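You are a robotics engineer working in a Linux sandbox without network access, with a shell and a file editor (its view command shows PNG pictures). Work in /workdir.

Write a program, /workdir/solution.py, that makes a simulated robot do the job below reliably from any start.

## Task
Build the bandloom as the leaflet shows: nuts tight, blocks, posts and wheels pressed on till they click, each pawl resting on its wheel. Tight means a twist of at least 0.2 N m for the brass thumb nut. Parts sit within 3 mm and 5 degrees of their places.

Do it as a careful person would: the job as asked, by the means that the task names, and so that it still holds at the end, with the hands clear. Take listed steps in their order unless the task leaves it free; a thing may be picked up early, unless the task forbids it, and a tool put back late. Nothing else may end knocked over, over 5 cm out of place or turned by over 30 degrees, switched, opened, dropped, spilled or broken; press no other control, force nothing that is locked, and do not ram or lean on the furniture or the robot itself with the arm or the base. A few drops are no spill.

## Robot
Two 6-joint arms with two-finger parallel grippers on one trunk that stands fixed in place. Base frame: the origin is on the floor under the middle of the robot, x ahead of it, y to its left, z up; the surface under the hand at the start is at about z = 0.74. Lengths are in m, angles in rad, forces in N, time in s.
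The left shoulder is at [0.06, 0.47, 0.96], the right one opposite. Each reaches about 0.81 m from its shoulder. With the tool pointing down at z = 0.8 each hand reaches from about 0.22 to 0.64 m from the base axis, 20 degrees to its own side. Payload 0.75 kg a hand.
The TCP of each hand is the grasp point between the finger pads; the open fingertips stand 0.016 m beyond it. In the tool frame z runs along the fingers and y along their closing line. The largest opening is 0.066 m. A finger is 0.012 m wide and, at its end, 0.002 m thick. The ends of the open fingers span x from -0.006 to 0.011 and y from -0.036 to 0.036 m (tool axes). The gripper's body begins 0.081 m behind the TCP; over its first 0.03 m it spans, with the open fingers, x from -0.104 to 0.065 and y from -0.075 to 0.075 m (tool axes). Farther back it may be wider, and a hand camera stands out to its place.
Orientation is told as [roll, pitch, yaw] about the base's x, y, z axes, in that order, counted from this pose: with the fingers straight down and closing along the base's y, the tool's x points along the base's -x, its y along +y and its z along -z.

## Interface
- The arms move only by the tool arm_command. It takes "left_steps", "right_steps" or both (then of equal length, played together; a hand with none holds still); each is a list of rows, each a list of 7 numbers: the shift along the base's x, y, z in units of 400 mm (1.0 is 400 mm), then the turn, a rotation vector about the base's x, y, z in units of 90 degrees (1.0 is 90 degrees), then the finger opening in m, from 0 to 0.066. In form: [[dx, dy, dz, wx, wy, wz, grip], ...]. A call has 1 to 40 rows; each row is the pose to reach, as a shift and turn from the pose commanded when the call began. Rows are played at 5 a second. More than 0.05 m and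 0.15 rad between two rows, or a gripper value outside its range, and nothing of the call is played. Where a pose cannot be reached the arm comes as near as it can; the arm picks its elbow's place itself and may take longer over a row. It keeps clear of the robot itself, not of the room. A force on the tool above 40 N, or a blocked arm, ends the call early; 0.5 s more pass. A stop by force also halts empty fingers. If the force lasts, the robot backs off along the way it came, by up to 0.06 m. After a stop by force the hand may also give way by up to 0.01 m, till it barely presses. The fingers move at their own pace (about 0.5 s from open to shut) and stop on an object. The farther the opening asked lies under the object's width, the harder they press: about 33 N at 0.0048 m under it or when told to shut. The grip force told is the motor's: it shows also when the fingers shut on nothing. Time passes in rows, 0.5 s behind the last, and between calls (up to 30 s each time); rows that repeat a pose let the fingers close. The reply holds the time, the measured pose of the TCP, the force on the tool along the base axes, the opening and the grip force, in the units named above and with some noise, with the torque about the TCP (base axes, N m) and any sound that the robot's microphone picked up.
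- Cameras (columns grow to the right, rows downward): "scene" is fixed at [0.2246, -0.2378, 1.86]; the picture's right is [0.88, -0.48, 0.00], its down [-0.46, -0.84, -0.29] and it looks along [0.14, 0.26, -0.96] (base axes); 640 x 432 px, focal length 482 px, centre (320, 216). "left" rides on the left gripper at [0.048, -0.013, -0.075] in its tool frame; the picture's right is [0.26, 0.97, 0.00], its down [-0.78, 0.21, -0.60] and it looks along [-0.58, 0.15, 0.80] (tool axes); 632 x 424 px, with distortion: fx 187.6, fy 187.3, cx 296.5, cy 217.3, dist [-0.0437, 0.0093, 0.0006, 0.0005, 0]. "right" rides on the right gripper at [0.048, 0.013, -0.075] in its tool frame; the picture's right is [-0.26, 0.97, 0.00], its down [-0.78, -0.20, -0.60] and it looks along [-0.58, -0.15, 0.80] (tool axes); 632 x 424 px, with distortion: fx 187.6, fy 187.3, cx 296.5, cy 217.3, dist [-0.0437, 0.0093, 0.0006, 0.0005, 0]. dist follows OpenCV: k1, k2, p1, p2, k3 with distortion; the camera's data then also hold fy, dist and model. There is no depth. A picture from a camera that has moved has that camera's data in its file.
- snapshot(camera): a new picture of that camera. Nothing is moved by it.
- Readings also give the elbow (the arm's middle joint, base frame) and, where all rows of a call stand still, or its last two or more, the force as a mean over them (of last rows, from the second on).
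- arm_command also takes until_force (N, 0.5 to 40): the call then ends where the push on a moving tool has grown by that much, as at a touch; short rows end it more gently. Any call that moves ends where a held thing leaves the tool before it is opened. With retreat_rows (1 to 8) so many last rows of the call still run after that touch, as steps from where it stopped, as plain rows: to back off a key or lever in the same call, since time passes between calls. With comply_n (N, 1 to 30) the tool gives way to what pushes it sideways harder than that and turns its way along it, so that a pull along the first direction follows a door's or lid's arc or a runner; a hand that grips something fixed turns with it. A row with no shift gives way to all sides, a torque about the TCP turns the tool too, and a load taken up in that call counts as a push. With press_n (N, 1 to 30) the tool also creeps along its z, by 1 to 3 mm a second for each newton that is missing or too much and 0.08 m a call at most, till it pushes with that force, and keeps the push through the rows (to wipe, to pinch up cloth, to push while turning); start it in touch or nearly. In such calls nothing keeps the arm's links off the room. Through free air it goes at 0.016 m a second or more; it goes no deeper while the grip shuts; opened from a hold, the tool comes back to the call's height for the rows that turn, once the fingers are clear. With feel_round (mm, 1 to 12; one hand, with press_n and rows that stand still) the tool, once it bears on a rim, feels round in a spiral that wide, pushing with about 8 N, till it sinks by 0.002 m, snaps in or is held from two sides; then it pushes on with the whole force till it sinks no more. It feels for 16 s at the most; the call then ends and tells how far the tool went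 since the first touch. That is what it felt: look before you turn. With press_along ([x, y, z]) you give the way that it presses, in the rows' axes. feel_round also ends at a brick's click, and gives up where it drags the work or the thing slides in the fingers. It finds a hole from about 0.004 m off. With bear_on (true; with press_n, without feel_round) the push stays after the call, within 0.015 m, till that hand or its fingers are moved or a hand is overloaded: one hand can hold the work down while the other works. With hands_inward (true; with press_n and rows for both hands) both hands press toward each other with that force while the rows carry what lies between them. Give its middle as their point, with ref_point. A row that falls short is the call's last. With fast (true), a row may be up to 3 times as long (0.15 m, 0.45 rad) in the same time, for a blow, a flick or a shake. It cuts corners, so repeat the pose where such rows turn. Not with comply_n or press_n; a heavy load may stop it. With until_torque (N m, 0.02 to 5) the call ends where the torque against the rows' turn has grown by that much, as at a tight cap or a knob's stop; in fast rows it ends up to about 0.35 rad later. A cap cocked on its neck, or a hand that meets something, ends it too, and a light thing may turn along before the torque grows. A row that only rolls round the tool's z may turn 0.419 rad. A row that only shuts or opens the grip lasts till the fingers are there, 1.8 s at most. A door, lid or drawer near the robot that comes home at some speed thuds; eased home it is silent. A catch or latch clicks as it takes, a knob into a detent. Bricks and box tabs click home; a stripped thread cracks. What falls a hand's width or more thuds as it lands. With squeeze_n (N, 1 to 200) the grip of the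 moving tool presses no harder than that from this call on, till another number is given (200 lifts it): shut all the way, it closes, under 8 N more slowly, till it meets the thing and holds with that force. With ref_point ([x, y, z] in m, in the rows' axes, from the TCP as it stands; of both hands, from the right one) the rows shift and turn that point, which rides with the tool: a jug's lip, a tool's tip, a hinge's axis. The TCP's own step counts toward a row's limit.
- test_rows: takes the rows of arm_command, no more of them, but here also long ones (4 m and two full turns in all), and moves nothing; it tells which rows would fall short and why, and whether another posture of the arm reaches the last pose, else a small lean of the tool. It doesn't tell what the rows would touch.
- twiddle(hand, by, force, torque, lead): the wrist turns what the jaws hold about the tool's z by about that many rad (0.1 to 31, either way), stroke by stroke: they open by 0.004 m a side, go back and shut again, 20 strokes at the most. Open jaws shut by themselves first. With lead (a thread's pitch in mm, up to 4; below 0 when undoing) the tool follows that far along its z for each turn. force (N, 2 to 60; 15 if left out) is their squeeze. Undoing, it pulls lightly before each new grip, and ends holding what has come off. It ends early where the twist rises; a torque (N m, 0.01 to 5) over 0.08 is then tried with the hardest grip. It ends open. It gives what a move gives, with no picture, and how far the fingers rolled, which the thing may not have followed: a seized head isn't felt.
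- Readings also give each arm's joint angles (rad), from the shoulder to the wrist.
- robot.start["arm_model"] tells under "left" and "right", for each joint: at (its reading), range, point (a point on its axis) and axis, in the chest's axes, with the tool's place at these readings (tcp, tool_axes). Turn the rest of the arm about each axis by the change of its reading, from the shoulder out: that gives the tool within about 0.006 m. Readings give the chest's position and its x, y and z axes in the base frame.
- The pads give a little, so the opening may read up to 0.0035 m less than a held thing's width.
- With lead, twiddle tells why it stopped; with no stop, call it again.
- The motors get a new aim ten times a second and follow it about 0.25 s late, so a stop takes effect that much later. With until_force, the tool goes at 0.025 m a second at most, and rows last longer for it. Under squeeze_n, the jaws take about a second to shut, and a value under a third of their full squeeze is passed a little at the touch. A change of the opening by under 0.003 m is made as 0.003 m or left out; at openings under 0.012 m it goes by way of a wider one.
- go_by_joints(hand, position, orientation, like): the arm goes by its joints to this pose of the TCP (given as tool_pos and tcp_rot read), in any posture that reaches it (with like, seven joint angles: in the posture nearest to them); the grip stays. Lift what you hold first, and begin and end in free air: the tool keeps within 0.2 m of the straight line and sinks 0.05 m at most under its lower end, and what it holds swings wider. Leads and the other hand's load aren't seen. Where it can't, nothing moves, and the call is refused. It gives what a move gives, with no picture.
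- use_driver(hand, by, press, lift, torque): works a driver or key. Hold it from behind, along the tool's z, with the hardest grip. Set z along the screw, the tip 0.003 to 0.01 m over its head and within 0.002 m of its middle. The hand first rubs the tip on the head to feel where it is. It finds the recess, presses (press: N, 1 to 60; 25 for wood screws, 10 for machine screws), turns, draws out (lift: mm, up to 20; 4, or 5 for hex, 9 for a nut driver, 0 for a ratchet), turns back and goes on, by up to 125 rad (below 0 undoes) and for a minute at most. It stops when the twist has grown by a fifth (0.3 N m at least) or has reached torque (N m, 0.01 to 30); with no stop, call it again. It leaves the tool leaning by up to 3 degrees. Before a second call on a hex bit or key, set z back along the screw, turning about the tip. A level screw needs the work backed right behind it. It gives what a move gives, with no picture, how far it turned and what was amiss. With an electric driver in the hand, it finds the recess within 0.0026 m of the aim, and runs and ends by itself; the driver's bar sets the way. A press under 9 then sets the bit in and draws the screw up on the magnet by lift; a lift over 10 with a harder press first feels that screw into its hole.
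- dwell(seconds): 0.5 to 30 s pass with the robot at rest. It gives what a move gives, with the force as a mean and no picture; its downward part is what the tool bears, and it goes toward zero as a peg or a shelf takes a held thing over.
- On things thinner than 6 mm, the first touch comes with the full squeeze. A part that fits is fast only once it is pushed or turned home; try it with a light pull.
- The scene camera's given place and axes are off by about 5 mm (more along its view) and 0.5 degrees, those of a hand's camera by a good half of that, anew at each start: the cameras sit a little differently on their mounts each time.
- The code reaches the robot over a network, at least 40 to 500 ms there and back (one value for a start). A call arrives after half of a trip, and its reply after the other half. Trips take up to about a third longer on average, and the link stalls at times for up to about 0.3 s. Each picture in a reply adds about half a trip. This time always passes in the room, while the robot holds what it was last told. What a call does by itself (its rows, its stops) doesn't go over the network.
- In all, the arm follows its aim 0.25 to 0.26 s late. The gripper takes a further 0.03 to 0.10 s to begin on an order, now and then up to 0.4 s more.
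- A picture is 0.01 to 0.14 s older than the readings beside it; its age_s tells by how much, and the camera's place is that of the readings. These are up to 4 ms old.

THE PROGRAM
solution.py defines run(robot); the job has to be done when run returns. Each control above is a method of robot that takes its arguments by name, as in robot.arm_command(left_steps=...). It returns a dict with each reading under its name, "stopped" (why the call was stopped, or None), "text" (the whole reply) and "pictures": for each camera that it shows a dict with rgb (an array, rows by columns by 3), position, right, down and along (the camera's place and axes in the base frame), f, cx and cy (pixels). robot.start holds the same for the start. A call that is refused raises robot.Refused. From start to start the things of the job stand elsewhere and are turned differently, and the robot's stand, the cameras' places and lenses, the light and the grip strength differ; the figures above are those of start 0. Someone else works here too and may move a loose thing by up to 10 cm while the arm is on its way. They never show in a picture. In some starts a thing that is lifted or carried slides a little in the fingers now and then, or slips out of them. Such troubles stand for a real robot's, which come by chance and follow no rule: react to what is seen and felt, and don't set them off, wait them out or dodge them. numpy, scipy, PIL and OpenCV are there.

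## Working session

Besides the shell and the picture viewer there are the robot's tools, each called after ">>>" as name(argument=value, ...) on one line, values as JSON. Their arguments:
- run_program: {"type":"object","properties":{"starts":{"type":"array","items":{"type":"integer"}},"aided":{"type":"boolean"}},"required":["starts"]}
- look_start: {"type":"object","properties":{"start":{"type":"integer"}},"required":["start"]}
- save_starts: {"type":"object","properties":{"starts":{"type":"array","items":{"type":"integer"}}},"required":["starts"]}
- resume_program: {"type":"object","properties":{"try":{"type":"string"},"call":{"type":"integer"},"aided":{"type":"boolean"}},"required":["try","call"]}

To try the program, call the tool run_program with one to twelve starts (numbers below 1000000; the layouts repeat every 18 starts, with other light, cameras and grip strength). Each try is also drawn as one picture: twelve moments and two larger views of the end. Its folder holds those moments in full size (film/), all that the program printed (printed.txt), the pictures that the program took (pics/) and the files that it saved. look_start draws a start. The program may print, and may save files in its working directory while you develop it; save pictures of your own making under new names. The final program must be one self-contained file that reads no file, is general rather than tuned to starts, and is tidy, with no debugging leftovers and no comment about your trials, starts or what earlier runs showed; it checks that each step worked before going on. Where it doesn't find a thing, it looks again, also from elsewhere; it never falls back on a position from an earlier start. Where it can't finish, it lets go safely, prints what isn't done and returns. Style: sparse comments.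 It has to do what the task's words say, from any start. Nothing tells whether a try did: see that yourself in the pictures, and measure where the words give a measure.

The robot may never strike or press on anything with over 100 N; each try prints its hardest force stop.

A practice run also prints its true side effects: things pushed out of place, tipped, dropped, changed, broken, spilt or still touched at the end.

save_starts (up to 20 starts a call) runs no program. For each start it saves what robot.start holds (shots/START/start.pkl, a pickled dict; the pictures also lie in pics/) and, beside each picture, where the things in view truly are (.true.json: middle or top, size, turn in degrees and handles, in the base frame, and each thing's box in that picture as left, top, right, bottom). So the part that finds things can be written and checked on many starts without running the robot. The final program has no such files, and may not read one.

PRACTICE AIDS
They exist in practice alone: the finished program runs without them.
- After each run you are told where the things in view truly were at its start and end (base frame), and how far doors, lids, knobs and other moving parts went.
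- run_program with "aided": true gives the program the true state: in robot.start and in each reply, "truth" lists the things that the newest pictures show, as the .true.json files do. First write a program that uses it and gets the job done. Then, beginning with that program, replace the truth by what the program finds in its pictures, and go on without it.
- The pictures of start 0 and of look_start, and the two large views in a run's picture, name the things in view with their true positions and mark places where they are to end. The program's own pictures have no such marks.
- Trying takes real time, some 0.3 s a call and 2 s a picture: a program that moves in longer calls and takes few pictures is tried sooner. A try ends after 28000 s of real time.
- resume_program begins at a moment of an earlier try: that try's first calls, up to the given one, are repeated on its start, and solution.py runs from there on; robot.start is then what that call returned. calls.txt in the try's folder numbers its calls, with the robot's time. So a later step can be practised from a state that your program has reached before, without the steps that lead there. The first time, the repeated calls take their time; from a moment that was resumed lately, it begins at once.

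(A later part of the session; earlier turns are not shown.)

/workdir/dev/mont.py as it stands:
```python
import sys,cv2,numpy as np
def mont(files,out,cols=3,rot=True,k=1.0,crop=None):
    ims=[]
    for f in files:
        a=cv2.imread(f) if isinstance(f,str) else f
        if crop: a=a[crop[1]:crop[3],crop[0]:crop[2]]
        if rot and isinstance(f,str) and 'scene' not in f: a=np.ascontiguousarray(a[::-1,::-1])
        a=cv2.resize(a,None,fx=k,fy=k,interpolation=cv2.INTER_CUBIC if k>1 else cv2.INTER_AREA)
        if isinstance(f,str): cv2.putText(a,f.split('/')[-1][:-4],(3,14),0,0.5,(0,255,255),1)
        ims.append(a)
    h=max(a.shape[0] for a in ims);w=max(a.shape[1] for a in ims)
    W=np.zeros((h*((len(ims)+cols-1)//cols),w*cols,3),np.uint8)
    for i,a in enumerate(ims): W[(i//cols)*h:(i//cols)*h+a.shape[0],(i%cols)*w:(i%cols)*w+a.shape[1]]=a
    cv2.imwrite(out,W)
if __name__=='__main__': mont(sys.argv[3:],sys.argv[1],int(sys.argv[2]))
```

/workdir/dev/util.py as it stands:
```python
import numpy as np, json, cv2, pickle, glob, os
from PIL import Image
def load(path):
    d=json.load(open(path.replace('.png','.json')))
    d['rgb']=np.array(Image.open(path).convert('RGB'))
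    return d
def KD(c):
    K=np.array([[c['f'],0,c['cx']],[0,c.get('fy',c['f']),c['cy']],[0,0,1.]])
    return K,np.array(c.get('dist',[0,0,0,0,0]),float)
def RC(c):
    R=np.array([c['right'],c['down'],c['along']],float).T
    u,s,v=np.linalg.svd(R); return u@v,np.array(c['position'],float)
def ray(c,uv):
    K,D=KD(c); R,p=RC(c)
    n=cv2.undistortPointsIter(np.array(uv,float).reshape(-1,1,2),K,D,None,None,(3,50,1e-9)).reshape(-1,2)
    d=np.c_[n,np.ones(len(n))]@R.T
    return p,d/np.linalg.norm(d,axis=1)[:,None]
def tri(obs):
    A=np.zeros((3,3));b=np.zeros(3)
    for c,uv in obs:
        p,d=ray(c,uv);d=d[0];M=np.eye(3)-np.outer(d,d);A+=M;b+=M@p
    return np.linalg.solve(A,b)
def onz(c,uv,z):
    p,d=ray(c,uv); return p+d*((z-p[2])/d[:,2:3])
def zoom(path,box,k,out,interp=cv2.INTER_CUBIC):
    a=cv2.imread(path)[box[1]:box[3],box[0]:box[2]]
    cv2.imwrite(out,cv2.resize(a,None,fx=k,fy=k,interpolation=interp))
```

View /workdir/pics/m.png

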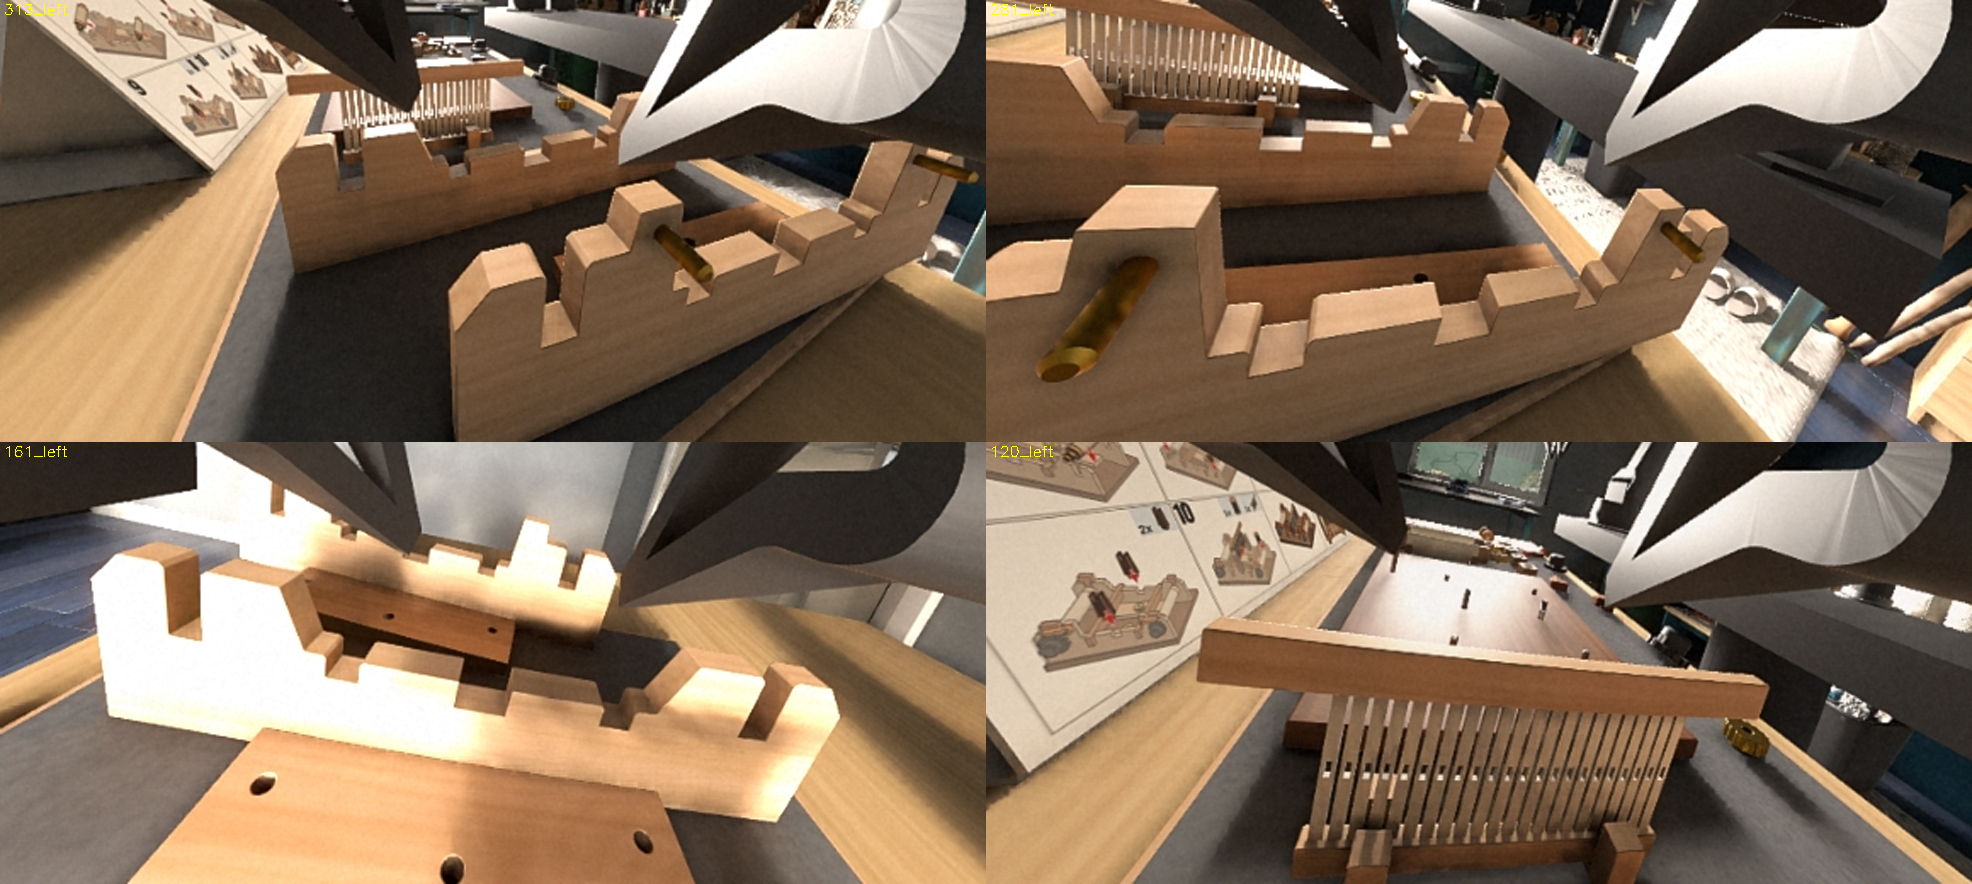

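View /workdir/pics/m2.png

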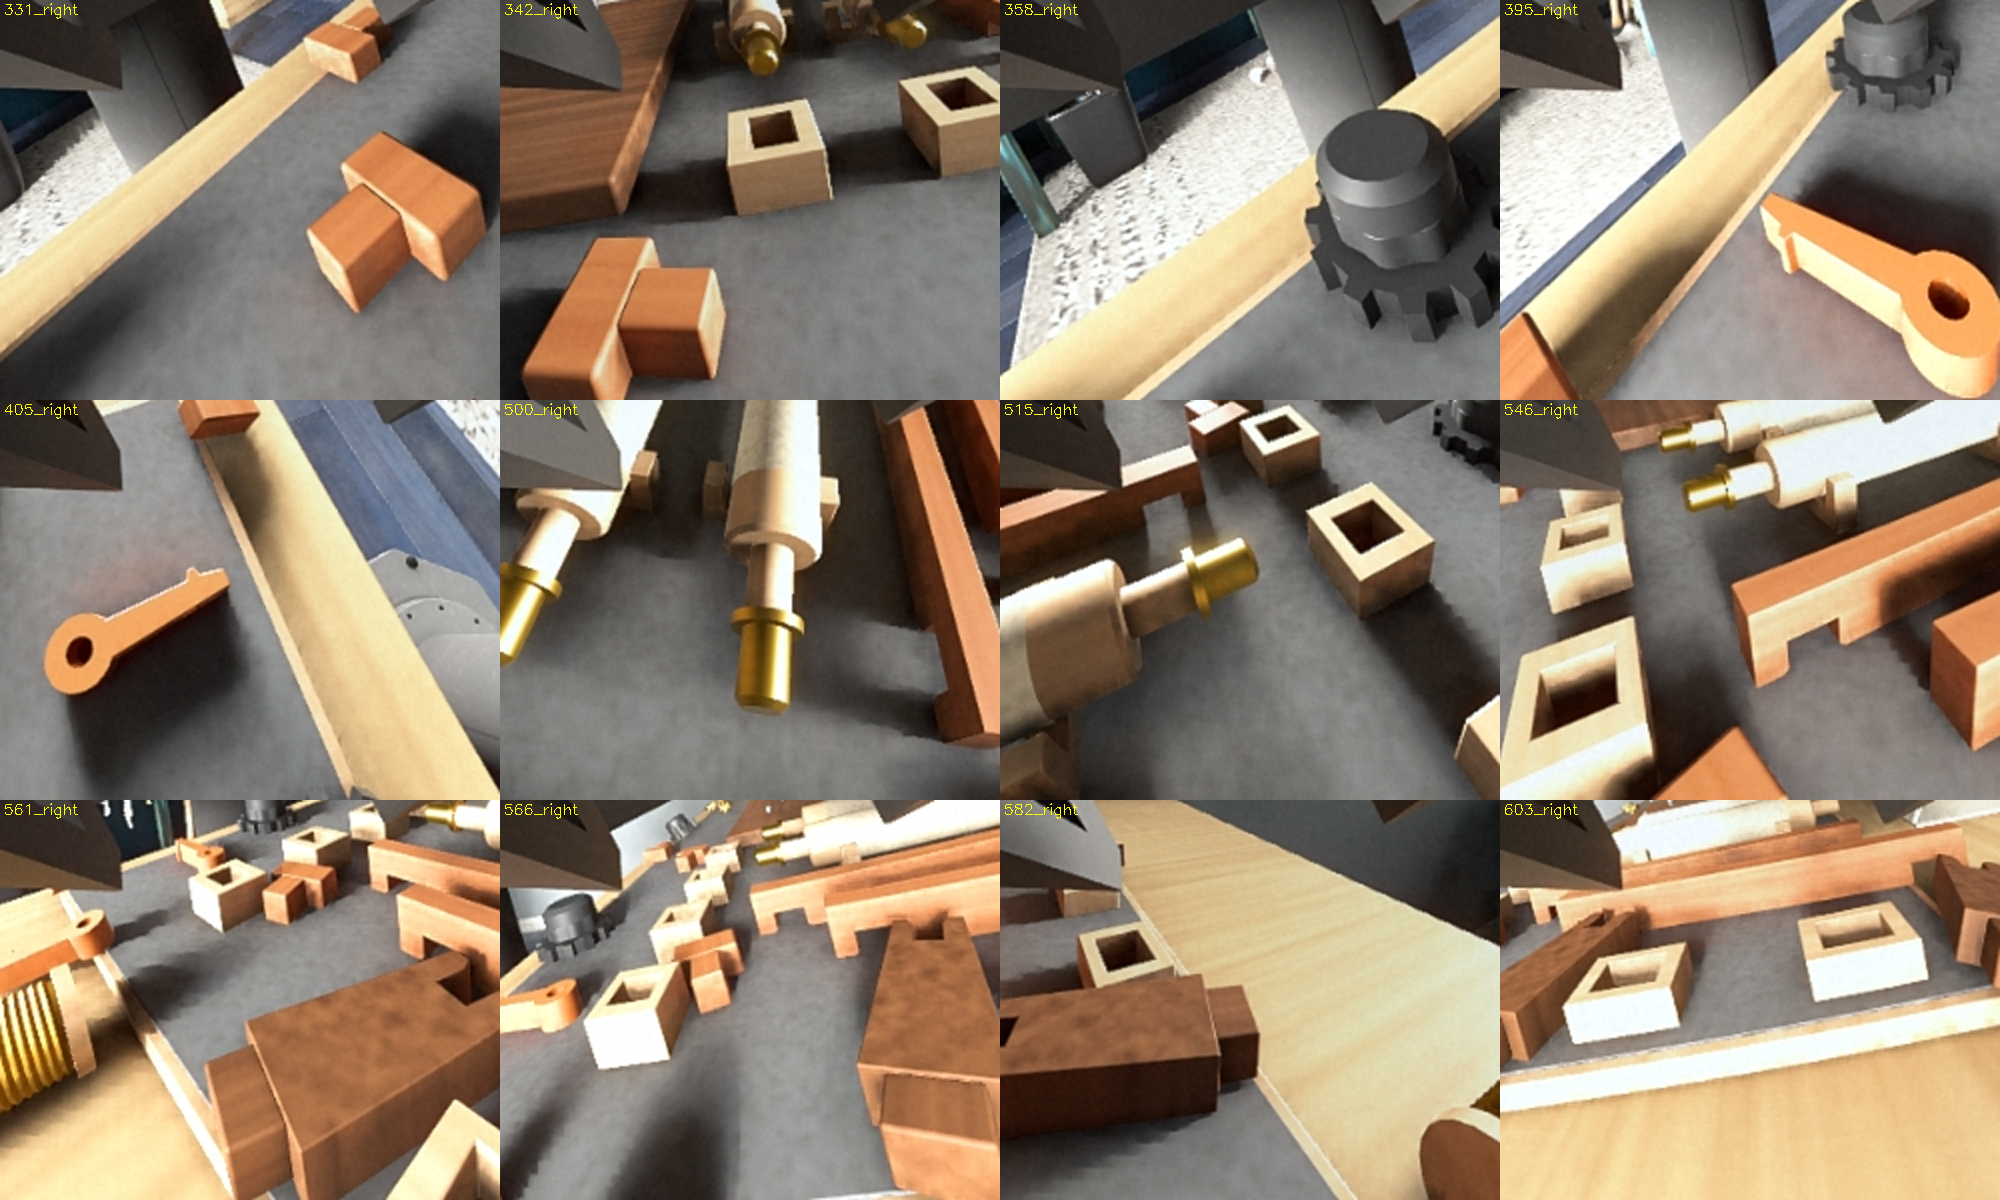

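```bash
cd /workdir; mkdir -p src; cat > src/a_geom.py <<'E'
"""Builds the bandloom: the left arm assembles, the right arm feeds parts and steadies the work.

Parts are found by fitting their edge models to the pictures. Lengths are in metres, shapes are given in millimetres.
"""
import itertools

import cv2
import numpy as np
from scipy.spatial import ConvexHull
from scipy.spatial.transform import Rotation

MM = 1e-3
PI = np.pi
EX, EY, EZ = np.eye(3)


# ---------------------------------------------------------------- rigid motions

def unit(v):
    v = np.asarray(v, float)
    return v / np.maximum(np.linalg.norm(v, axis=-1, keepdims=True), 1e-12)


def norm(v):
    return float(np.linalg.norm(v))


def expm(w):
    return cv2.Rodrigues(np.asarray(w, float).reshape(3))[0]


def logm(R):
    return Rotation.from_matrix(R).as_rotvec()


def pose(R=None, p=(0, 0, 0)):
    T = np.eye(4)
    if R is not None:
        T[:3, :3] = R
    T[:3, 3] = p
    return T


def shift(x=0.0, y=0.0, z=0.0):
    return pose(None, (x, y, z))


def turn(axis, angle):
    return pose(expm(np.asarray(axis, float) * angle))


def inv(T):
    return pose(T[:3, :3].T, -T[:3, :3].T @ T[:3, 3])


def apply(T, P):
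    return np.asarray(P) @ T[:3, :3].T + T[:3, 3]


def moved(T, d):
    return pose(T[:3, :3], T[:3, 3] + d)


def nudged(T, x):
    """T shifted by x[:3] and turned by x[3:] about its own origin, both in world axes."""
    return pose(expm(x[3:]) @ T[:3, :3], T[:3, 3] + x[:3])


def diff(A, B):
    """The x for which nudged(B, x) is A."""
    return np.r_[A[:3, 3] - B[:3, 3], logm(A[:3, :3] @ B[:3, :3].T)]


def between(A, B, s):
    return nudged(A, diff(B, A) * s)


def wrap(a):
    return (a + PI) % (2 * PI) - PI


def heading(v):
    return float(np.arctan2(v[1], v[0]))


# ---------------------------------------------------------------- shapes

UPRIGHT = turn(EX, PI / 2)


class Shape:
    """Convex pieces for sight lines and collisions, and sampled edges for matching pictures."""

    def __init__(self, step=2.0):
        self.step = step
        self.hulls, self.rows, self.lines = [], [], 0

    def count(self, length):
        return max(1, int(round(length / self.step)))

    def edge(self, a, b, n1, n2, smooth=False, line=None):
        n = self.count(norm(b - a) / MM)
        self.lines += line is None
        P = a + (np.arange(n)[:, None] + 0.5) / n * (b - a)
        rest = np.r_[unit(b - a), n1, n2, smooth, self.lines, norm(b - a) / n]
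        self.rows.append(np.c_[P, np.tile(rest, (n, 1))])

    def prism(self, outline, z0, z1, at=np.eye(4), solid=True, hole=False):
        """A counter-clockwise outline drawn out from z0 to z1."""
        Q = np.array(outline, float)
        lo, hi = (apply(at, np.c_[Q, np.full(len(Q), z)] * MM) for z in (z0, z1))
        up = at[:3, 2]
        N = np.cross(unit(np.roll(lo, -1, 0) - lo), up) * (-1 if hole else 1)
        for P, cap in ((lo, -up), (hi, up)):
            for i in range(len(Q)):
                self.edge(P[i], P[(i + 1) % len(Q)], N[i], cap, line=None if N[i] @ N[i - 1] < 0.9 or i == 0 else 0)
        for i in range(len(Q)):
            self.edge(lo[i], hi[i], N[i - 1], N[i], smooth=N[i] @ N[i - 1] > 0.9)
        if solid and not hole:
            for piece in convex_pieces(Q):
                self.hulls.append(np.r_[lo[piece], hi[piece]])
        return self

    def box(self, x0, x1, y0, y1, z0, z1, at=np.eye(4), **how):
        return self.prism([(x0, y0), (x1, y0), (x1, y1), (x0, y1)], z0, z1, at, **how)

    def lathe(self, profile, at=np.eye(4), solid=True):
        """A profile of (radius, height) pairs, from the bottom up, turned round z."""
        Q = np.array(profile, float)
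        n = int(np.clip(8 * round(Q[:, 0].max() / 2.5), 16, 40))
        D = unit(np.diff(np.r_[[[0, Q[0, 1]]], Q, [[0, Q[-1, 1]]]], axis=0))

        def ring(r, z, a, origin=1.0):
            return np.c_[r * np.cos(a), r * np.sin(a), np.full(len(a), z)] @ at[:3, :3].T + at[:3, 3] * origin

        a = np.arange(n + 1) * 2 * PI / n
        N = [ring(d[1], -d[0], a + PI / n, 0.0) for d in D]
        rings = [ring(r * MM * (1 + 3.3 / n ** 2), z * MM, a) for r, z in Q]
        for k, P in enumerate(rings):
            for i in range(n):
                self.edge(P[i], P[i + 1], N[k][i], N[k + 1][i], line=0 if i else None)
            if k and Q[k, 1] > Q[k - 1, 1] + 0.01:
                for i in range(n):
                    self.edge(rings[k - 1][i + 1], P[i + 1], N[k][i], N[k][i + 1], smooth=True)
                if solid:
                    self.hulls.append(np.r_[rings[k - 1][:n:n // 8], P[:n:n // 8]] if n < 24 else
                                      np.concatenate([ring(r * MM, z * MM, np.arange(12) * PI / 6) for r, z in Q[k - 1:k + 1]]))
        return self

    def circle(self, r, z, at=np.eye(4), facing=1):
        """The mouth of a hole."""
        a = np.arange(13) * PI / 6
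        P = apply(at, np.c_[r * 1.023 * np.cos(a), r * 1.023 * np.sin(a), np.full(13, z)] * MM)
        for i in range(12):
            self.edge(P[i], P[i + 1], at[:3, 2] * facing, at[:3, 2] * facing, line=0 if i else None)
        return self

    def solid(self, points, at=np.eye(4)):
        self.hulls.append(apply(at, np.array(points, float) * MM))
        return self

    def done(self):
        E = np.concatenate(self.rows) if self.rows else np.zeros((0, 15))
        self.P, self.T, self.N1, self.N2 = (E[:, i:i + 3] for i in (0, 3, 6, 9))
        self.smooth, self.line, self.length = E[:, 12] > 0, E[:, 13].astype(int), E[:, 14]
        planes = [ConvexHull(h).equations for h in self.hulls]
        planes = [p[np.unique(p.round(5), axis=0, return_index=True)[1]] for p in planes]
        self.planes = np.concatenate(planes).astype(np.float32)
        self.first = np.cumsum([0] + [len(p) for p in planes[:-1]])
        self.corners = np.concatenate(self.hulls)
        self.corners = self.corners[ConvexHull(self.corners).vertices]
        self.lo, self.hi = self.corners.min(0), self.corners.max(0)
        self.middle = (self.lo + self.hi) / 2
        self.radius = np.linalg.norm(self.corners - self.middle, axis=1).max()
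        return self

    def distance(self, P):
        """A lower bound of each point's distance to the shape, negative inside."""
        d = self.planes[:, :3] @ P.T.astype(np.float32) + self.planes[:, 3:]
        return np.maximum.reduceat(d, self.first, axis=0).min(0)

    def hides(self, P, eye, grow=-0.00025):
        """Which of the sight lines from the eye to P pass through the shape."""
        out = np.zeros(len(P), bool)
        ray = P - eye
        with np.errstate(divide='ignore', invalid='ignore'):
            u, v = (self.lo - abs(grow) - eye) / ray, (self.hi + abs(grow) - eye) / ray
            near = np.flatnonzero(np.fmax(np.minimum(u, v).max(1), 0) < np.fmin(np.maximum(u, v).min(1), 1))
            if len(near):
                a = (self.planes[:, :3] @ eye + self.planes[:, 3] - grow).astype(np.float32)[:, None]
                b = self.planes[:, :3] @ ray[near].T.astype(np.float32) + np.float32(1e-12)
                t = -a / b
                enter = np.maximum.reduceat(np.where(b < 0, t, 0), self.first, axis=0)
                leave = np.minimum.reduceat(np.where(b > 0, t, 1), self.first, axis=0)
                out[near] = (np.maximum(enter, 0) < np.minimum(leave, 1)).any(0)
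        return out


def convex_pieces(Q):
    """Index lists of convex polygons that tile the counter-clockwise outline Q."""
    def bend(a, b, c):
        return (b[0] - a[0]) * (c[1] - b[1]) - (b[1] - a[1]) * (c[0] - b[0])

    def convex(ids):
        return all(bend(Q[ids[i - 2]], Q[ids[i - 1]], Q[ids[i]]) > -1e-9 for i in range(len(ids)))

    left, pieces = list(range(len(Q))), []
    while not convex(left):
        ears = []
        for i in range(len(left)):
            a, b, c = ids = left[i - 1], left[i], left[(i + 1) % len(left)]
            if bend(Q[a], Q[b], Q[c]) > 1e-9 and not any(
                    min(bend(Q[a], Q[b], Q[j]), bend(Q[b], Q[c], Q[j]), bend(Q[c], Q[a], Q[j])) > -1e-9
                    for j in left if j not in ids):
                ears.append((norm(Q[a] - Q[c]), list(ids)))
        pieces.append(min(ears)[1])
        left.remove(pieces[-1][1])
    pieces.append(left)
    merged = True
    while merged:
        merged = False
        for a, b in itertools.combinations(pieces, 2):
            both = sorted(set(a + b))
            if len(both) == len(a) + len(b) - 2 and convex(both):
                pieces = [p for p in pieces if p is not a and p is not b] + [both]
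                merged = True
                break
    return pieces
E
cat > src/c_see.py <<'E'


# ---------------------------------------------------------------- pictures and edge fitting

def sample(image, uv):
    uv = np.asarray(uv, np.float32)
    flat = uv.reshape(-1, 2)
    flat = np.r_[flat, np.zeros((-len(flat) % 256 + 256, 2), np.float32)].reshape(-1, 256, 2)
    out = cv2.remap(image, flat, None, cv2.INTER_LINEAR, borderMode=cv2.BORDER_REPLICATE)
    return out.reshape((-1,) + image.shape[2:])[:uv.size // 2].reshape(uv.shape[:-1] + image.shape[2:])


class View:
    """A picture with its camera; T is the camera's pose, x to the right, y down, z along the view."""

    def __init__(self, picture):
        self.rgb = np.asarray(picture['rgb'], np.uint8)
        u, _, v = np.linalg.svd(np.array([picture['right'], picture['down'], picture['along']]).T)
        self.T = pose(u @ v, picture['position'])
        self.f = np.array([picture['f'], picture.get('fy', picture['f'])])
        self.c = np.array([picture['cx'], picture['cy']]) + PIXEL_ORIGIN
        self.dist = np.array(picture.get('dist', np.zeros(5)), float)
        self.size = np.array(self.rgb.shape[1::-1])
        self.tone = np.sqrt(self.rgb.astype(np.float32) + 12) * 16
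        self.screens = []

    def lens(self, X):
        """Pixels of points in the camera's frame."""
        k1, k2, p1, p2 = self.dist[:4]
        z = np.maximum(X[..., 2], 1e-3)
        x, y = X[..., 0] / z, X[..., 1] / z
        r2 = np.minimum(x * x + y * y, 6)
        k = 1 + r2 * (k1 + k2 * r2)
        return np.stack([x * k + 2 * p1 * x * y + p2 * (r2 + 2 * x * x),
                         y * k + p1 * (r2 + 2 * y * y) + 2 * p2 * x * y], -1) * self.f + self.c

    def project(self, P):
        return self.lens((np.asarray(P) - self.T[:3, 3]) @ self.T[:3, :3])

    def rays(self, uv):
        K = np.array([[self.f[0], 0, self.c[0]], [0, self.f[1], self.c[1]], [0, 0, 1]])
        xy = cv2.undistortPoints(np.array(uv, float).reshape(-1, 1, 2), K, self.dist).reshape(-1, 2)
        return unit(np.c_[xy, np.ones(len(xy))]) @ self.T[:3, :3].T

    def on_level(self, uv, z):
        d = self.rays(uv)
        return self.T[:3, 3] + d * (z - self.T[2, 3]) / np.minimum(d[:, 2:], -1e-3)

    def inside(self, uv, margin=3):
        return ((uv > margin) & (uv < self.size - 1 - margin)).all(-1)

    def open_to(self, P, others=()):
        """Which points are in the picture and not behind the hand or the given (shape, pose) pairs."""
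        ok = self.inside(self.project(P))
        for shape, T, grow in self.screens + [(s, T, -0.00025) for s, T in others]:
            back, i = inv(T), np.flatnonzero(ok)
            ok[i] = ~shape.hides(apply(back, P[i]), apply(back, self.T[:3, 3]), grow)
        return ok


class Edges:
    """The edge samples of one shape that one view can show."""

    def __init__(self, view, shape, T, others=(), spacing=2.5):
        self.view, self.shape = view, shape
        eye = apply(inv(T), view.T[:3, 3])
        sight = unit(eye - shape.P)
        a, b = (sight * shape.N1).sum(1), (sight * shape.N2).sum(1)
        outline = a * b < 0
        i = np.flatnonzero(outline | (~shape.smooth & (a > 0.02) & (b > 0.02)))
        P = apply(T, shape.P[i])
        span = np.linalg.norm(view.project(P + shape.T[i] @ T[:3, :3].T * shape.length[i, None]) - view.project(P), axis=1)
        span = np.minimum(span, 4 * spacing) * view.inside(view.project(P))
        keep = np.diff(np.floor(np.r_[0, np.cumsum(span)] / spacing)) > 0
        i, P = i[keep], P[keep]
        self.possible = len(i)
        ok = ~shape.hides(shape.P[i], eye)
        self.own = int(ok.sum())
        ok[ok] = view.open_to(P[ok], others)
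        self.i = i = i[ok]
        self.outline, self.line = outline[i], shape.line[i]
        self.P, self.T = shape.P[i], shape.T[i]
        self.sense = np.where(a[i] > b[i], 1.0, -1.0) * np.sign((np.cross(shape.N1[i], shape.N2[i]) * self.T).sum(1) + 1e-9)

    def __len__(self):
        return len(self.i)

    def place(self, T):
        """World points, their pixels, and the edge normals in the picture (outward on outlines)."""
        P = apply(T, self.P)
        uv = self.view.project(P)
        t = unit(self.view.project(P + self.T @ T[:3, :3].T * 1e-4) - uv)
        return P, uv, np.c_[-t[:, 1], t[:, 0]] * self.sense[:, None]

    def slopes(self, P, uv, n):
        """How far each sample moves along its normal, in pixels for a metre along each world axis."""
        return np.stack([((self.view.project(P + e * 1e-5) - uv) * n).sum(1) for e in np.eye(3)], 1) * 1e5

    def contrast(self, uv, n, offsets):
        """Edge strength across each sample at evenly spaced offsets, averaged a little along the edge."""
        step = offsets[1] - offsets[0]
        reach = max(1, int(round(0.75 / step)))
        s = offsets[0] + step * np.arange(-reach, len(offsets) + reach)
        grid = uv[:, None] + n[:, None] * s[:, None]
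        along = np.c_[n[:, 1], -n[:, 0]][:, None] * 0.8
        tone = sample(self.view.tone, grid + along) + sample(self.view.tone, grid - along)
        g = (tone[:, 2 * reach:] - tone[:, :-2 * reach]) / (4 * reach * step)
        joined = ((self.line[1:] == self.line[:-1]) & (np.abs(np.diff(uv, axis=0)).max(1) < 12))[:, None, None].astype(np.float32)
        total, count = g.copy(), np.ones((len(g), 1, 1), np.float32)
        total[1:] += g[:-1] * joined
        total[:-1] += g[1:] * joined
        count[1:] += joined
        count[:-1] += joined
        return np.sqrt(((total / count) ** 2).mean(2))

    def match(self, uv, n, sigma):
        """For each sample: the offset of the picture's edge along the normal, and the trust in it."""
        step = 0.5 if sigma < 2.1 else 1.0
        k = int(np.ceil((2.2 * sigma + 1) / step))
        s = np.arange(-k, k + 1) * step
        g = self.contrast(uv, n, s)
        a, b, c = g[:, :-2], g[:, 1:-1], g[:, 2:]
        at = s[1:-1] + step * np.clip(0.5 * (c - a) / np.maximum(2 * b - a - c, 1e-6), -0.5, 0.5)
        w = (b >= a) * (b > c) * strength(b) * np.exp(-0.5 * (at / sigma) ** 2)
        total = w.sum(1)
        return (w * at).sum(1) / (total + 1e-9), total / (total + 0.25), w.max(1)


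def strength(g):
    g = np.maximum(g - 0.8, 0)
    return g / (g + 3.0)


PIXEL_ORIGIN = -0.5
E
cat > src/b_parts.py <<'E'


# ---------------------------------------------------------------- the kit

def mirrored(half):
    return half + [(-x, z) for x, z in reversed(half)]


def at_mm(x=0.0, y=0.0, z=0.0):
    return shift(x * MM, y * MM, z * MM)


def base_shape(D):
    s = Shape(3).box(-152, 152, -115.5, 115.5, -D.bt, 0)
    for y in (D.mid + D.dow, D.mid - D.dow):
        for x in (-D.dx, D.dx):
            s.lathe([(D.dr, 0), (D.dr, D.dh - 1), (D.dr - 1, D.dh)], at_mm(x, y))
    for y in (D.mid + D.stud, D.mid - D.stud):
        s.lathe([(D.sr, 0), (D.sr, D.sh - 1), (D.sr - 1, D.sh)], at_mm(0, y))
    return s.lathe([(D.pr, 0), (D.pr, D.ph - 1), (D.pr - 1, D.ph)], at_mm(D.px, D.py)).done()


def side_shape(D, eared):
    """The wall's middle plane is y = 0; the flange lies toward +y."""
    rise = [(D.e1, D.H), (D.e2, D.eH), (D.e3, D.eH), (D.e4, D.h)] if eared else [(D.r1, D.H), (D.r2, D.h)]
    half = [(148, 0), (148, D.cz), (D.cx, D.H), (D.bx + D.bw, D.H), (D.bx + D.bw, D.bz), (D.bx - D.bw, D.bz), (D.bx - D.bw, D.H)] + rise + [
        (D.nx + D.nw, D.h), (D.nx + D.nw, D.nz), (D.nx - D.nw, D.nz), (D.nx - D.nw, D.h), (D.mw, D.h), (D.mw, D.mz)]
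    s = Shape().prism(mirrored(half), -D.wt, D.wt, UPRIGHT).box(-D.fx, D.fx, D.wt, D.fy, 0, D.ft)
    for x, y, r in ((-D.dx, D.wall - D.dow, D.hr), (D.dx, D.wall - D.dow, D.hr), (0, D.wall - D.stud, D.hr2)):
        s.circle(r, D.ft, at_mm(x, y))
    for x in (-D.ex, D.ex) if eared else ():
        s.lathe([(D.er, D.wt), (D.er, D.el - 1), (D.er - 1, D.el)], at_mm(x, 0, D.ez) @ UPRIGHT)
    return s.done()


def brace_shape(D):
    half = [(D.k1, 0), (D.k1, D.kz), (D.k2, D.kz), (D.k2, 0), (99, 0), (99, D.kh)]
    return Shape().prism(mirrored(half), -D.kt, D.kt, UPRIGHT).done()


def beam_shape(D):
    """Along z, with the brass end up; z = 0 is the middle of the barrel."""
    return Shape().lathe([(D.jr - 1, -D.j0), (D.jr, 1 - D.j0), (D.jr, -D.j1), (D.br - 1, -D.j1), (D.br, 1 - D.j1), (D.br, D.j1 - 1), (D.br - 1, D.j1), (D.jr, D.j1),
                          (D.jr, D.c0), (D.cr, D.c0), (D.cr, D.c1), (D.ar, D.c1), (D.ar, D.a1 - 1), (D.ar - 1, D.a1)]).done()


def block_shape(D):
    """z = 0 is the shoulder under the head."""
    return Shape(1.5).box(-D.ow, D.ow, -D.ot, D.ot, 0, D.oh).box(-D.sw, D.sw, -D.st, D.st, -D.sl, 0).done()


def post_shape(D):
    half = [(D.p0, 0), (D.p1, D.pH), (D.ps, D.pH), (D.ps, D.pz)]
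    return Shape(1.5).prism(mirrored(half), -D.pt, D.pt, UPRIGHT).box(-D.tw, D.tw, -D.tt, D.tt, -D.tl, 0).done()


def pawl_shape(D):
    """The eye is at the origin; the arm lies along x and the tooth points toward -y."""
    a0 = np.arcsin(D.aw / D.ey)
    eye = [(D.ey * np.cos(a), D.ey * np.sin(a)) for a in np.linspace(a0, 2 * PI - a0, 16)]
    arm = [(D.t0, -D.aw2), (D.t1, -D.ty), (D.t2, -D.ty), (D.t3, -D.aw2), (D.al, -D.aw2), (D.al, D.aw3), (D.ak, D.aw4)]
    s = Shape(1.5).prism(eye + arm, -6, 6, solid=False).circle(D.eh, 6).circle(D.eh, -6, facing=-1)
    s.solid([(x, y, z) for x, y in eye for z in (-6, 6)])
    return s.solid([(x, y, z) for x, y in [eye[0], eye[-1]] + arm[-3:] for z in (-6, 6)]).done()


def wheel_shape(D):
    """z = 0 is the face with the bore; the knob is up."""
    s = Shape(1.5).lathe([(D.w0, D.wz), (D.w0, D.w1), (D.w2, D.w1 + 1), (D.w2, D.w3), (D.w4, 28)])
    return s.lathe([(D.wr, 0), (D.wr, D.wz)]).done()


def nut_shape(D):
    return Shape(1.5).lathe([(D.nr - 1, -7), (D.nr, -6), (D.nr, 6), (D.nr - 1, 7)]).circle(D.nh, 7).circle(D.nh, -7, facing=-1).done()


def bobbin_shape(D):
    half = [(D.yr, D.yz), (16, D.yz), (16, D.yh)]
    s = Shape(1.5).lathe([(r, -z) for r, z in reversed(half)] + half)
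    return s.circle(D.yo, D.yh).circle(D.yo, -D.yh, facing=-1).done()


def heddle_shape(D):
    """z = 0 is the underside of the top bar."""
    s = Shape().box(-100, 100, -D.ht, D.ht, 0, D.hh).box(-D.hw, D.hw, -D.ht, D.ht, -D.hb, -D.hc)
    return s.solid(list(itertools.product((-D.hw + 4, D.hw - 4), (-2, 2), (-D.hc, 0)))).done()


def socket_shape(D, wide):
    x, h = (D.ux, D.uh) if wide else (D.vx, D.vh)
    y = D.uy if wide else D.vy
    return Shape(1.5).box(-x, x, -y, y, 0, h).box(D.uw - x, x - D.uw, D.uw - y, y - D.uw, 0, h, hole=True).done()


def mat_shape(D):
    return Shape(6).box(-D.mx, D.mx, -D.my, D.my, -9, 0).done()


DIMS = dict(bt=12, mid=-19, dow=53.5, stud=40, wall=82, dx=70, dr=3, dh=9, sr=4, sh=22, pr=3, ph=49, px=70, py=96,
            H=75, h=46, cz=65, cx=138, bx=115, bw=6.3, bz=50, r1=84, r2=70, e1=95, e2=90, e3=74, e4=70, eH=89, nx=55, nw=6.3, nz=38, mw=10, mz=38,
            wt=6, fx=85, fy=58, ft=8, hr=3.3, hr2=4.3, ex=82, ez=81, er=3, el=24,
            k1=75.6, k2=88.4, kz=8, kh=22, kt=6,
            jr=6, j0=89, j1=74, br=14, c0=91, cr=8, c1=94, ar=6, a1=111,
            ow=14, ot=7, oh=14, sw=6, st=6, sl=19,
            p0=16, p1=11, pH=60, ps=4.3, pz=46, pt=8, tw=10, tt=6, tl=8,
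            ey=8.5, aw=4, aw2=4, aw3=1, aw4=3, ak=30, t0=31, t1=33, t2=34, t3=35, ty=7, al=41.5, eh=3.3,
            w0=14, wz=8, w1=15, w2=13, w3=25, w4=10, wr=21,
            nr=13, nh=4, yr=13, yz=23.5, yh=27.5, yo=3.5, ht=4, hh=14, hw=62, hb=68, hc=58,
            ux=15, uy=12, uh=12, uw=5, vx=12, vy=12, vh=16, mx=172, my=500)


class Dims:
    def __init__(self, d):
        self.__dict__.update(d)


MAKERS = dict(base=base_shape, plain=lambda D: side_shape(D, False), eared=lambda D: side_shape(D, True), brace=brace_shape, beam=beam_shape,
              block=block_shape, post=post_shape, pawl=pawl_shape, wheel=wheel_shape, nut=nut_shape, bobbin=bobbin_shape, heddle=heddle_shape,
              socket=lambda D: socket_shape(D, False), wide_socket=lambda D: socket_shape(D, True), mat=mat_shape)
E
cp src/b_parts.py dev/param_parts.py
cat > dev/lib0.py <<'E'
import sys,time,glob,json,pickle,os
for f in ('/workdir/src/a_geom.py','/workdir/dev/param_parts.py','/workdir/src/c_see.py'): exec(compile(open(f).read(),f,'exec'))
from util import load
from mont import mont
np.set_printoptions(precision=4,suppress=True,linewidth=200)
def topdown(view,z,x0,x1,y0,y1,s=4000,grid=0.01,T=np.eye(4),lab=2):
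    xs=x1-(np.arange(int((x1-x0)*s))+.5)/s;ys=y1-(np.arange(int((y1-y0)*s))+.5)/s
    X,Y=np.meshgrid(xs,ys,indexing='ij');uv=view.project(apply(T,np.stack([X,Y,np.full_like(X,z)],-1))).astype(np.float32)
    im=cv2.remap(np.ascontiguousarray(view.rgb[...,::-1]),uv,None,cv2.INTER_CUBIC)
    if grid:
        for x in np.arange(np.ceil(x0/grid),x1/grid):
            for y in np.arange(np.ceil(y0/grid),y1/grid): cv2.circle(im,(int((y1-y*grid)*s),int((x1-x*grid)*s)),1,(0,255,0),-1)
            if x%lab==0: cv2.putText(im,'%d'%round(x*grid*1000),(0,int((x1-x*grid)*s)+4),0,.4,(0,255,255),1)
        for y in np.arange(np.ceil(y0/grid),y1/grid):
            if y%lab==0: cv2.putText(im,'%d'%round(y*grid*1000),(int((y1-y*grid)*s)-10,10),0,.4,(0,255,255),1)
    return im
def overlay(view,things,k=2,crop=None,flip=True,spacing=2.0,im=None):
    im=cv2.resize(np.ascontiguousarray(view.rgb[...,::-1]),None,fx=k,fy=k,interpolation=cv2.INTER_CUBIC)
    for j,(s,T) in enumerate(things):
        e=Edges(view,s,T,things[:j]+things[j+1:],spacing)
        if not len(e): continue
        P,uv,n=e.place(T)
        for (u,v),o in zip((uv+.5)*k-.5,e.outline): cv2.circle(im,(int(u*16),int(v*16)),10,(0,255,0) if o else (255,200,0),-1,cv2.LINE_AA,4)
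    if crop is not None: im=im[max(0,int(crop[1]*k)):int(crop[3]*k),max(0,int(crop[0]*k)):int(crop[2]*k)]
    return np.ascontiguousarray(im[::-1,::-1]) if flip else im
E
cd dev; python3 -c "
from lib0 import *
t=time.time();D=Dims(DIMS);S={k:f(D) for k,f in MAKERS.items()};print(time.time()-t,{k:(len(s.P),len(s.planes),len(s.first)) for k,s in S.items()})
v=View(load('../runs/003_start0/pics/040_scene.png'))
cv2.imwrite('../pics/m.png',topdown(v,0.757,0.27,0.72,-0.46,0.6,1900,0.02,lab=2))
"
```

```text
0.18986105918884277 {'base': (1848, 146, 15), 'plain': (1576, 74, 12), 'eared': (2048, 126, 18), 'brace': (542, 24, 4), 'beam': (4640, 126, 9), 'block': (264, 12, 2), 'post': (458, 24, 4), 'pawl': (370, 25, 2), 'wheel': (1160, 70, 5), 'nut': (584, 42, 3), 'bobbin': (1904, 42, 3), 'heddle': (728, 18, 3), 'socket': (288, 6, 1), 'wide_socket': (296, 6, 1), 'mat': (904, 6, 1)}
```

View /workdir/pics/m.png

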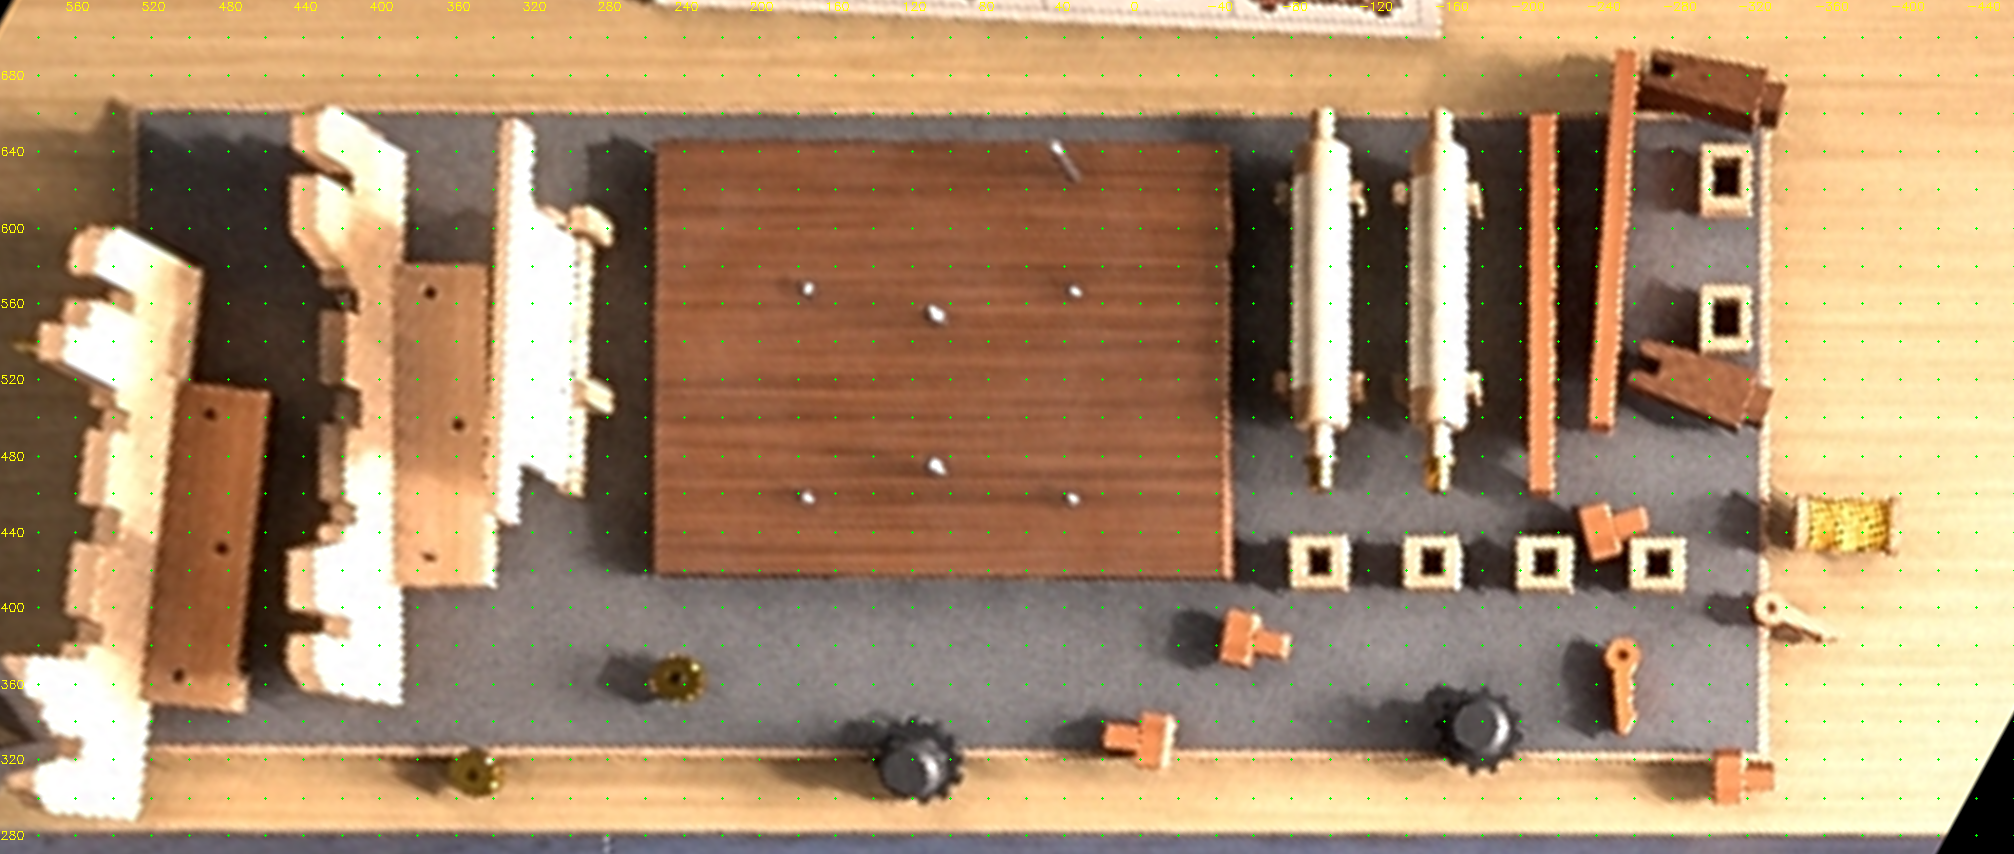

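```bash
cd /workdir/dev; cat > scene0.py <<'E'
from lib0 import *
D=Dims(DIMS);S={k:f(D) for k,f in MAKERS.items()}
def Z(a): return turn(EZ,np.radians(a))
def centred(k,R,c): return pose(R[:3,:3],np.array(c)-R[:3,:3]@S[k].middle)
LIE=turn(EX,-PI/2)
def initial():
  return [['base',moved(Z(-90),[.53,.092,.761])],['plain',centred('plain',Z(180),[.495,.367,.7865])],['eared',centred('eared',Z(174),[.431,.501,.7935])],
  ['heddle',centred('heddle',Z(0),[.555,.289,.794])],['brace',centred('brace',Z(0),[.559,-.226,.76])],['brace',centred('brace',Z(-4),[.593,-.264,.76])],
  ['beam',centred('beam',turn(EY,-PI/2),[.558,-.109,.771])],['beam',centred('beam',turn(EY,-PI/2),[.558,-.171,.771])],
  ['pawl',centred('pawl',Z(180)@turn(EX,PI),[.357,-.269,.755])],['pawl',centred('pawl',Z(-107)@turn(EY,.22),[.394,-.363,.752])],
  ['bobbin',centred('bobbin',Z(-2)@LIE@turn(EX,.0),[.444,-.389,.755])],['nut',centred('nut',Z(0),[.359,.233,.756])],['nut',centred('nut',turn(EY,-.26),[.311,.344,.749])],
  ['wheel',centred('wheel',turn(EY,-.366),[.313,.107,.762])],['wheel',centred('wheel',Z(0),[.334,-.192,.763])],
  ['block',centred('block',Z(-10)@LIE,[.38,-.073,.756])],['block',centred('block',Z(178)@LIE,[.328,-.013,.756])],['block',centred('block',Z(12)@LIE,[.438,-.262,.758])],['block',centred('block',Z(0)@LIE,[.308,-.328,.752])],
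  ['post',centred('post',Z(-18)@LIE,[.514,-.305,.757])],['post',centred('post',Z(-12)@LIE,[.67,-.311,.755])],
  *[['socket',shift(.421,-.107-.06*i,.749)] for i in range(4)],['wide_socket',shift(.55,-.323,.749)],['wide_socket',shift(.623,-.323,.749)],['mat',shift(.49,.087,.749)]]
E
sed -i 's/ux=15, uy=12, uh=12, uw=5, vx=12, vy=12, vh=16, mx=172, my=500/ux=18, uy=13, uh=12, uw=6, vx=13.5, vy=13.5, vh=18, mx=168, my=431/' param_parts.py
python3 -c "
from scene0 import *
ob=initial();th=[(S[k],T) for k,T in ob]
P='../runs/006_start0/pics/'
ims=[overlay(View(load(P+n+'.png')),th,1.5,(20,0,600,270)) for n in ('313_left','161_left','018_left' if 0 else os.path.basename(sorted(glob.glob(P+'*left.png'))[2])[:-4],'342_right','400_right','566_right')]
mont(ims,'../pics/m.png',2)
"
```

```text
(no output)
```

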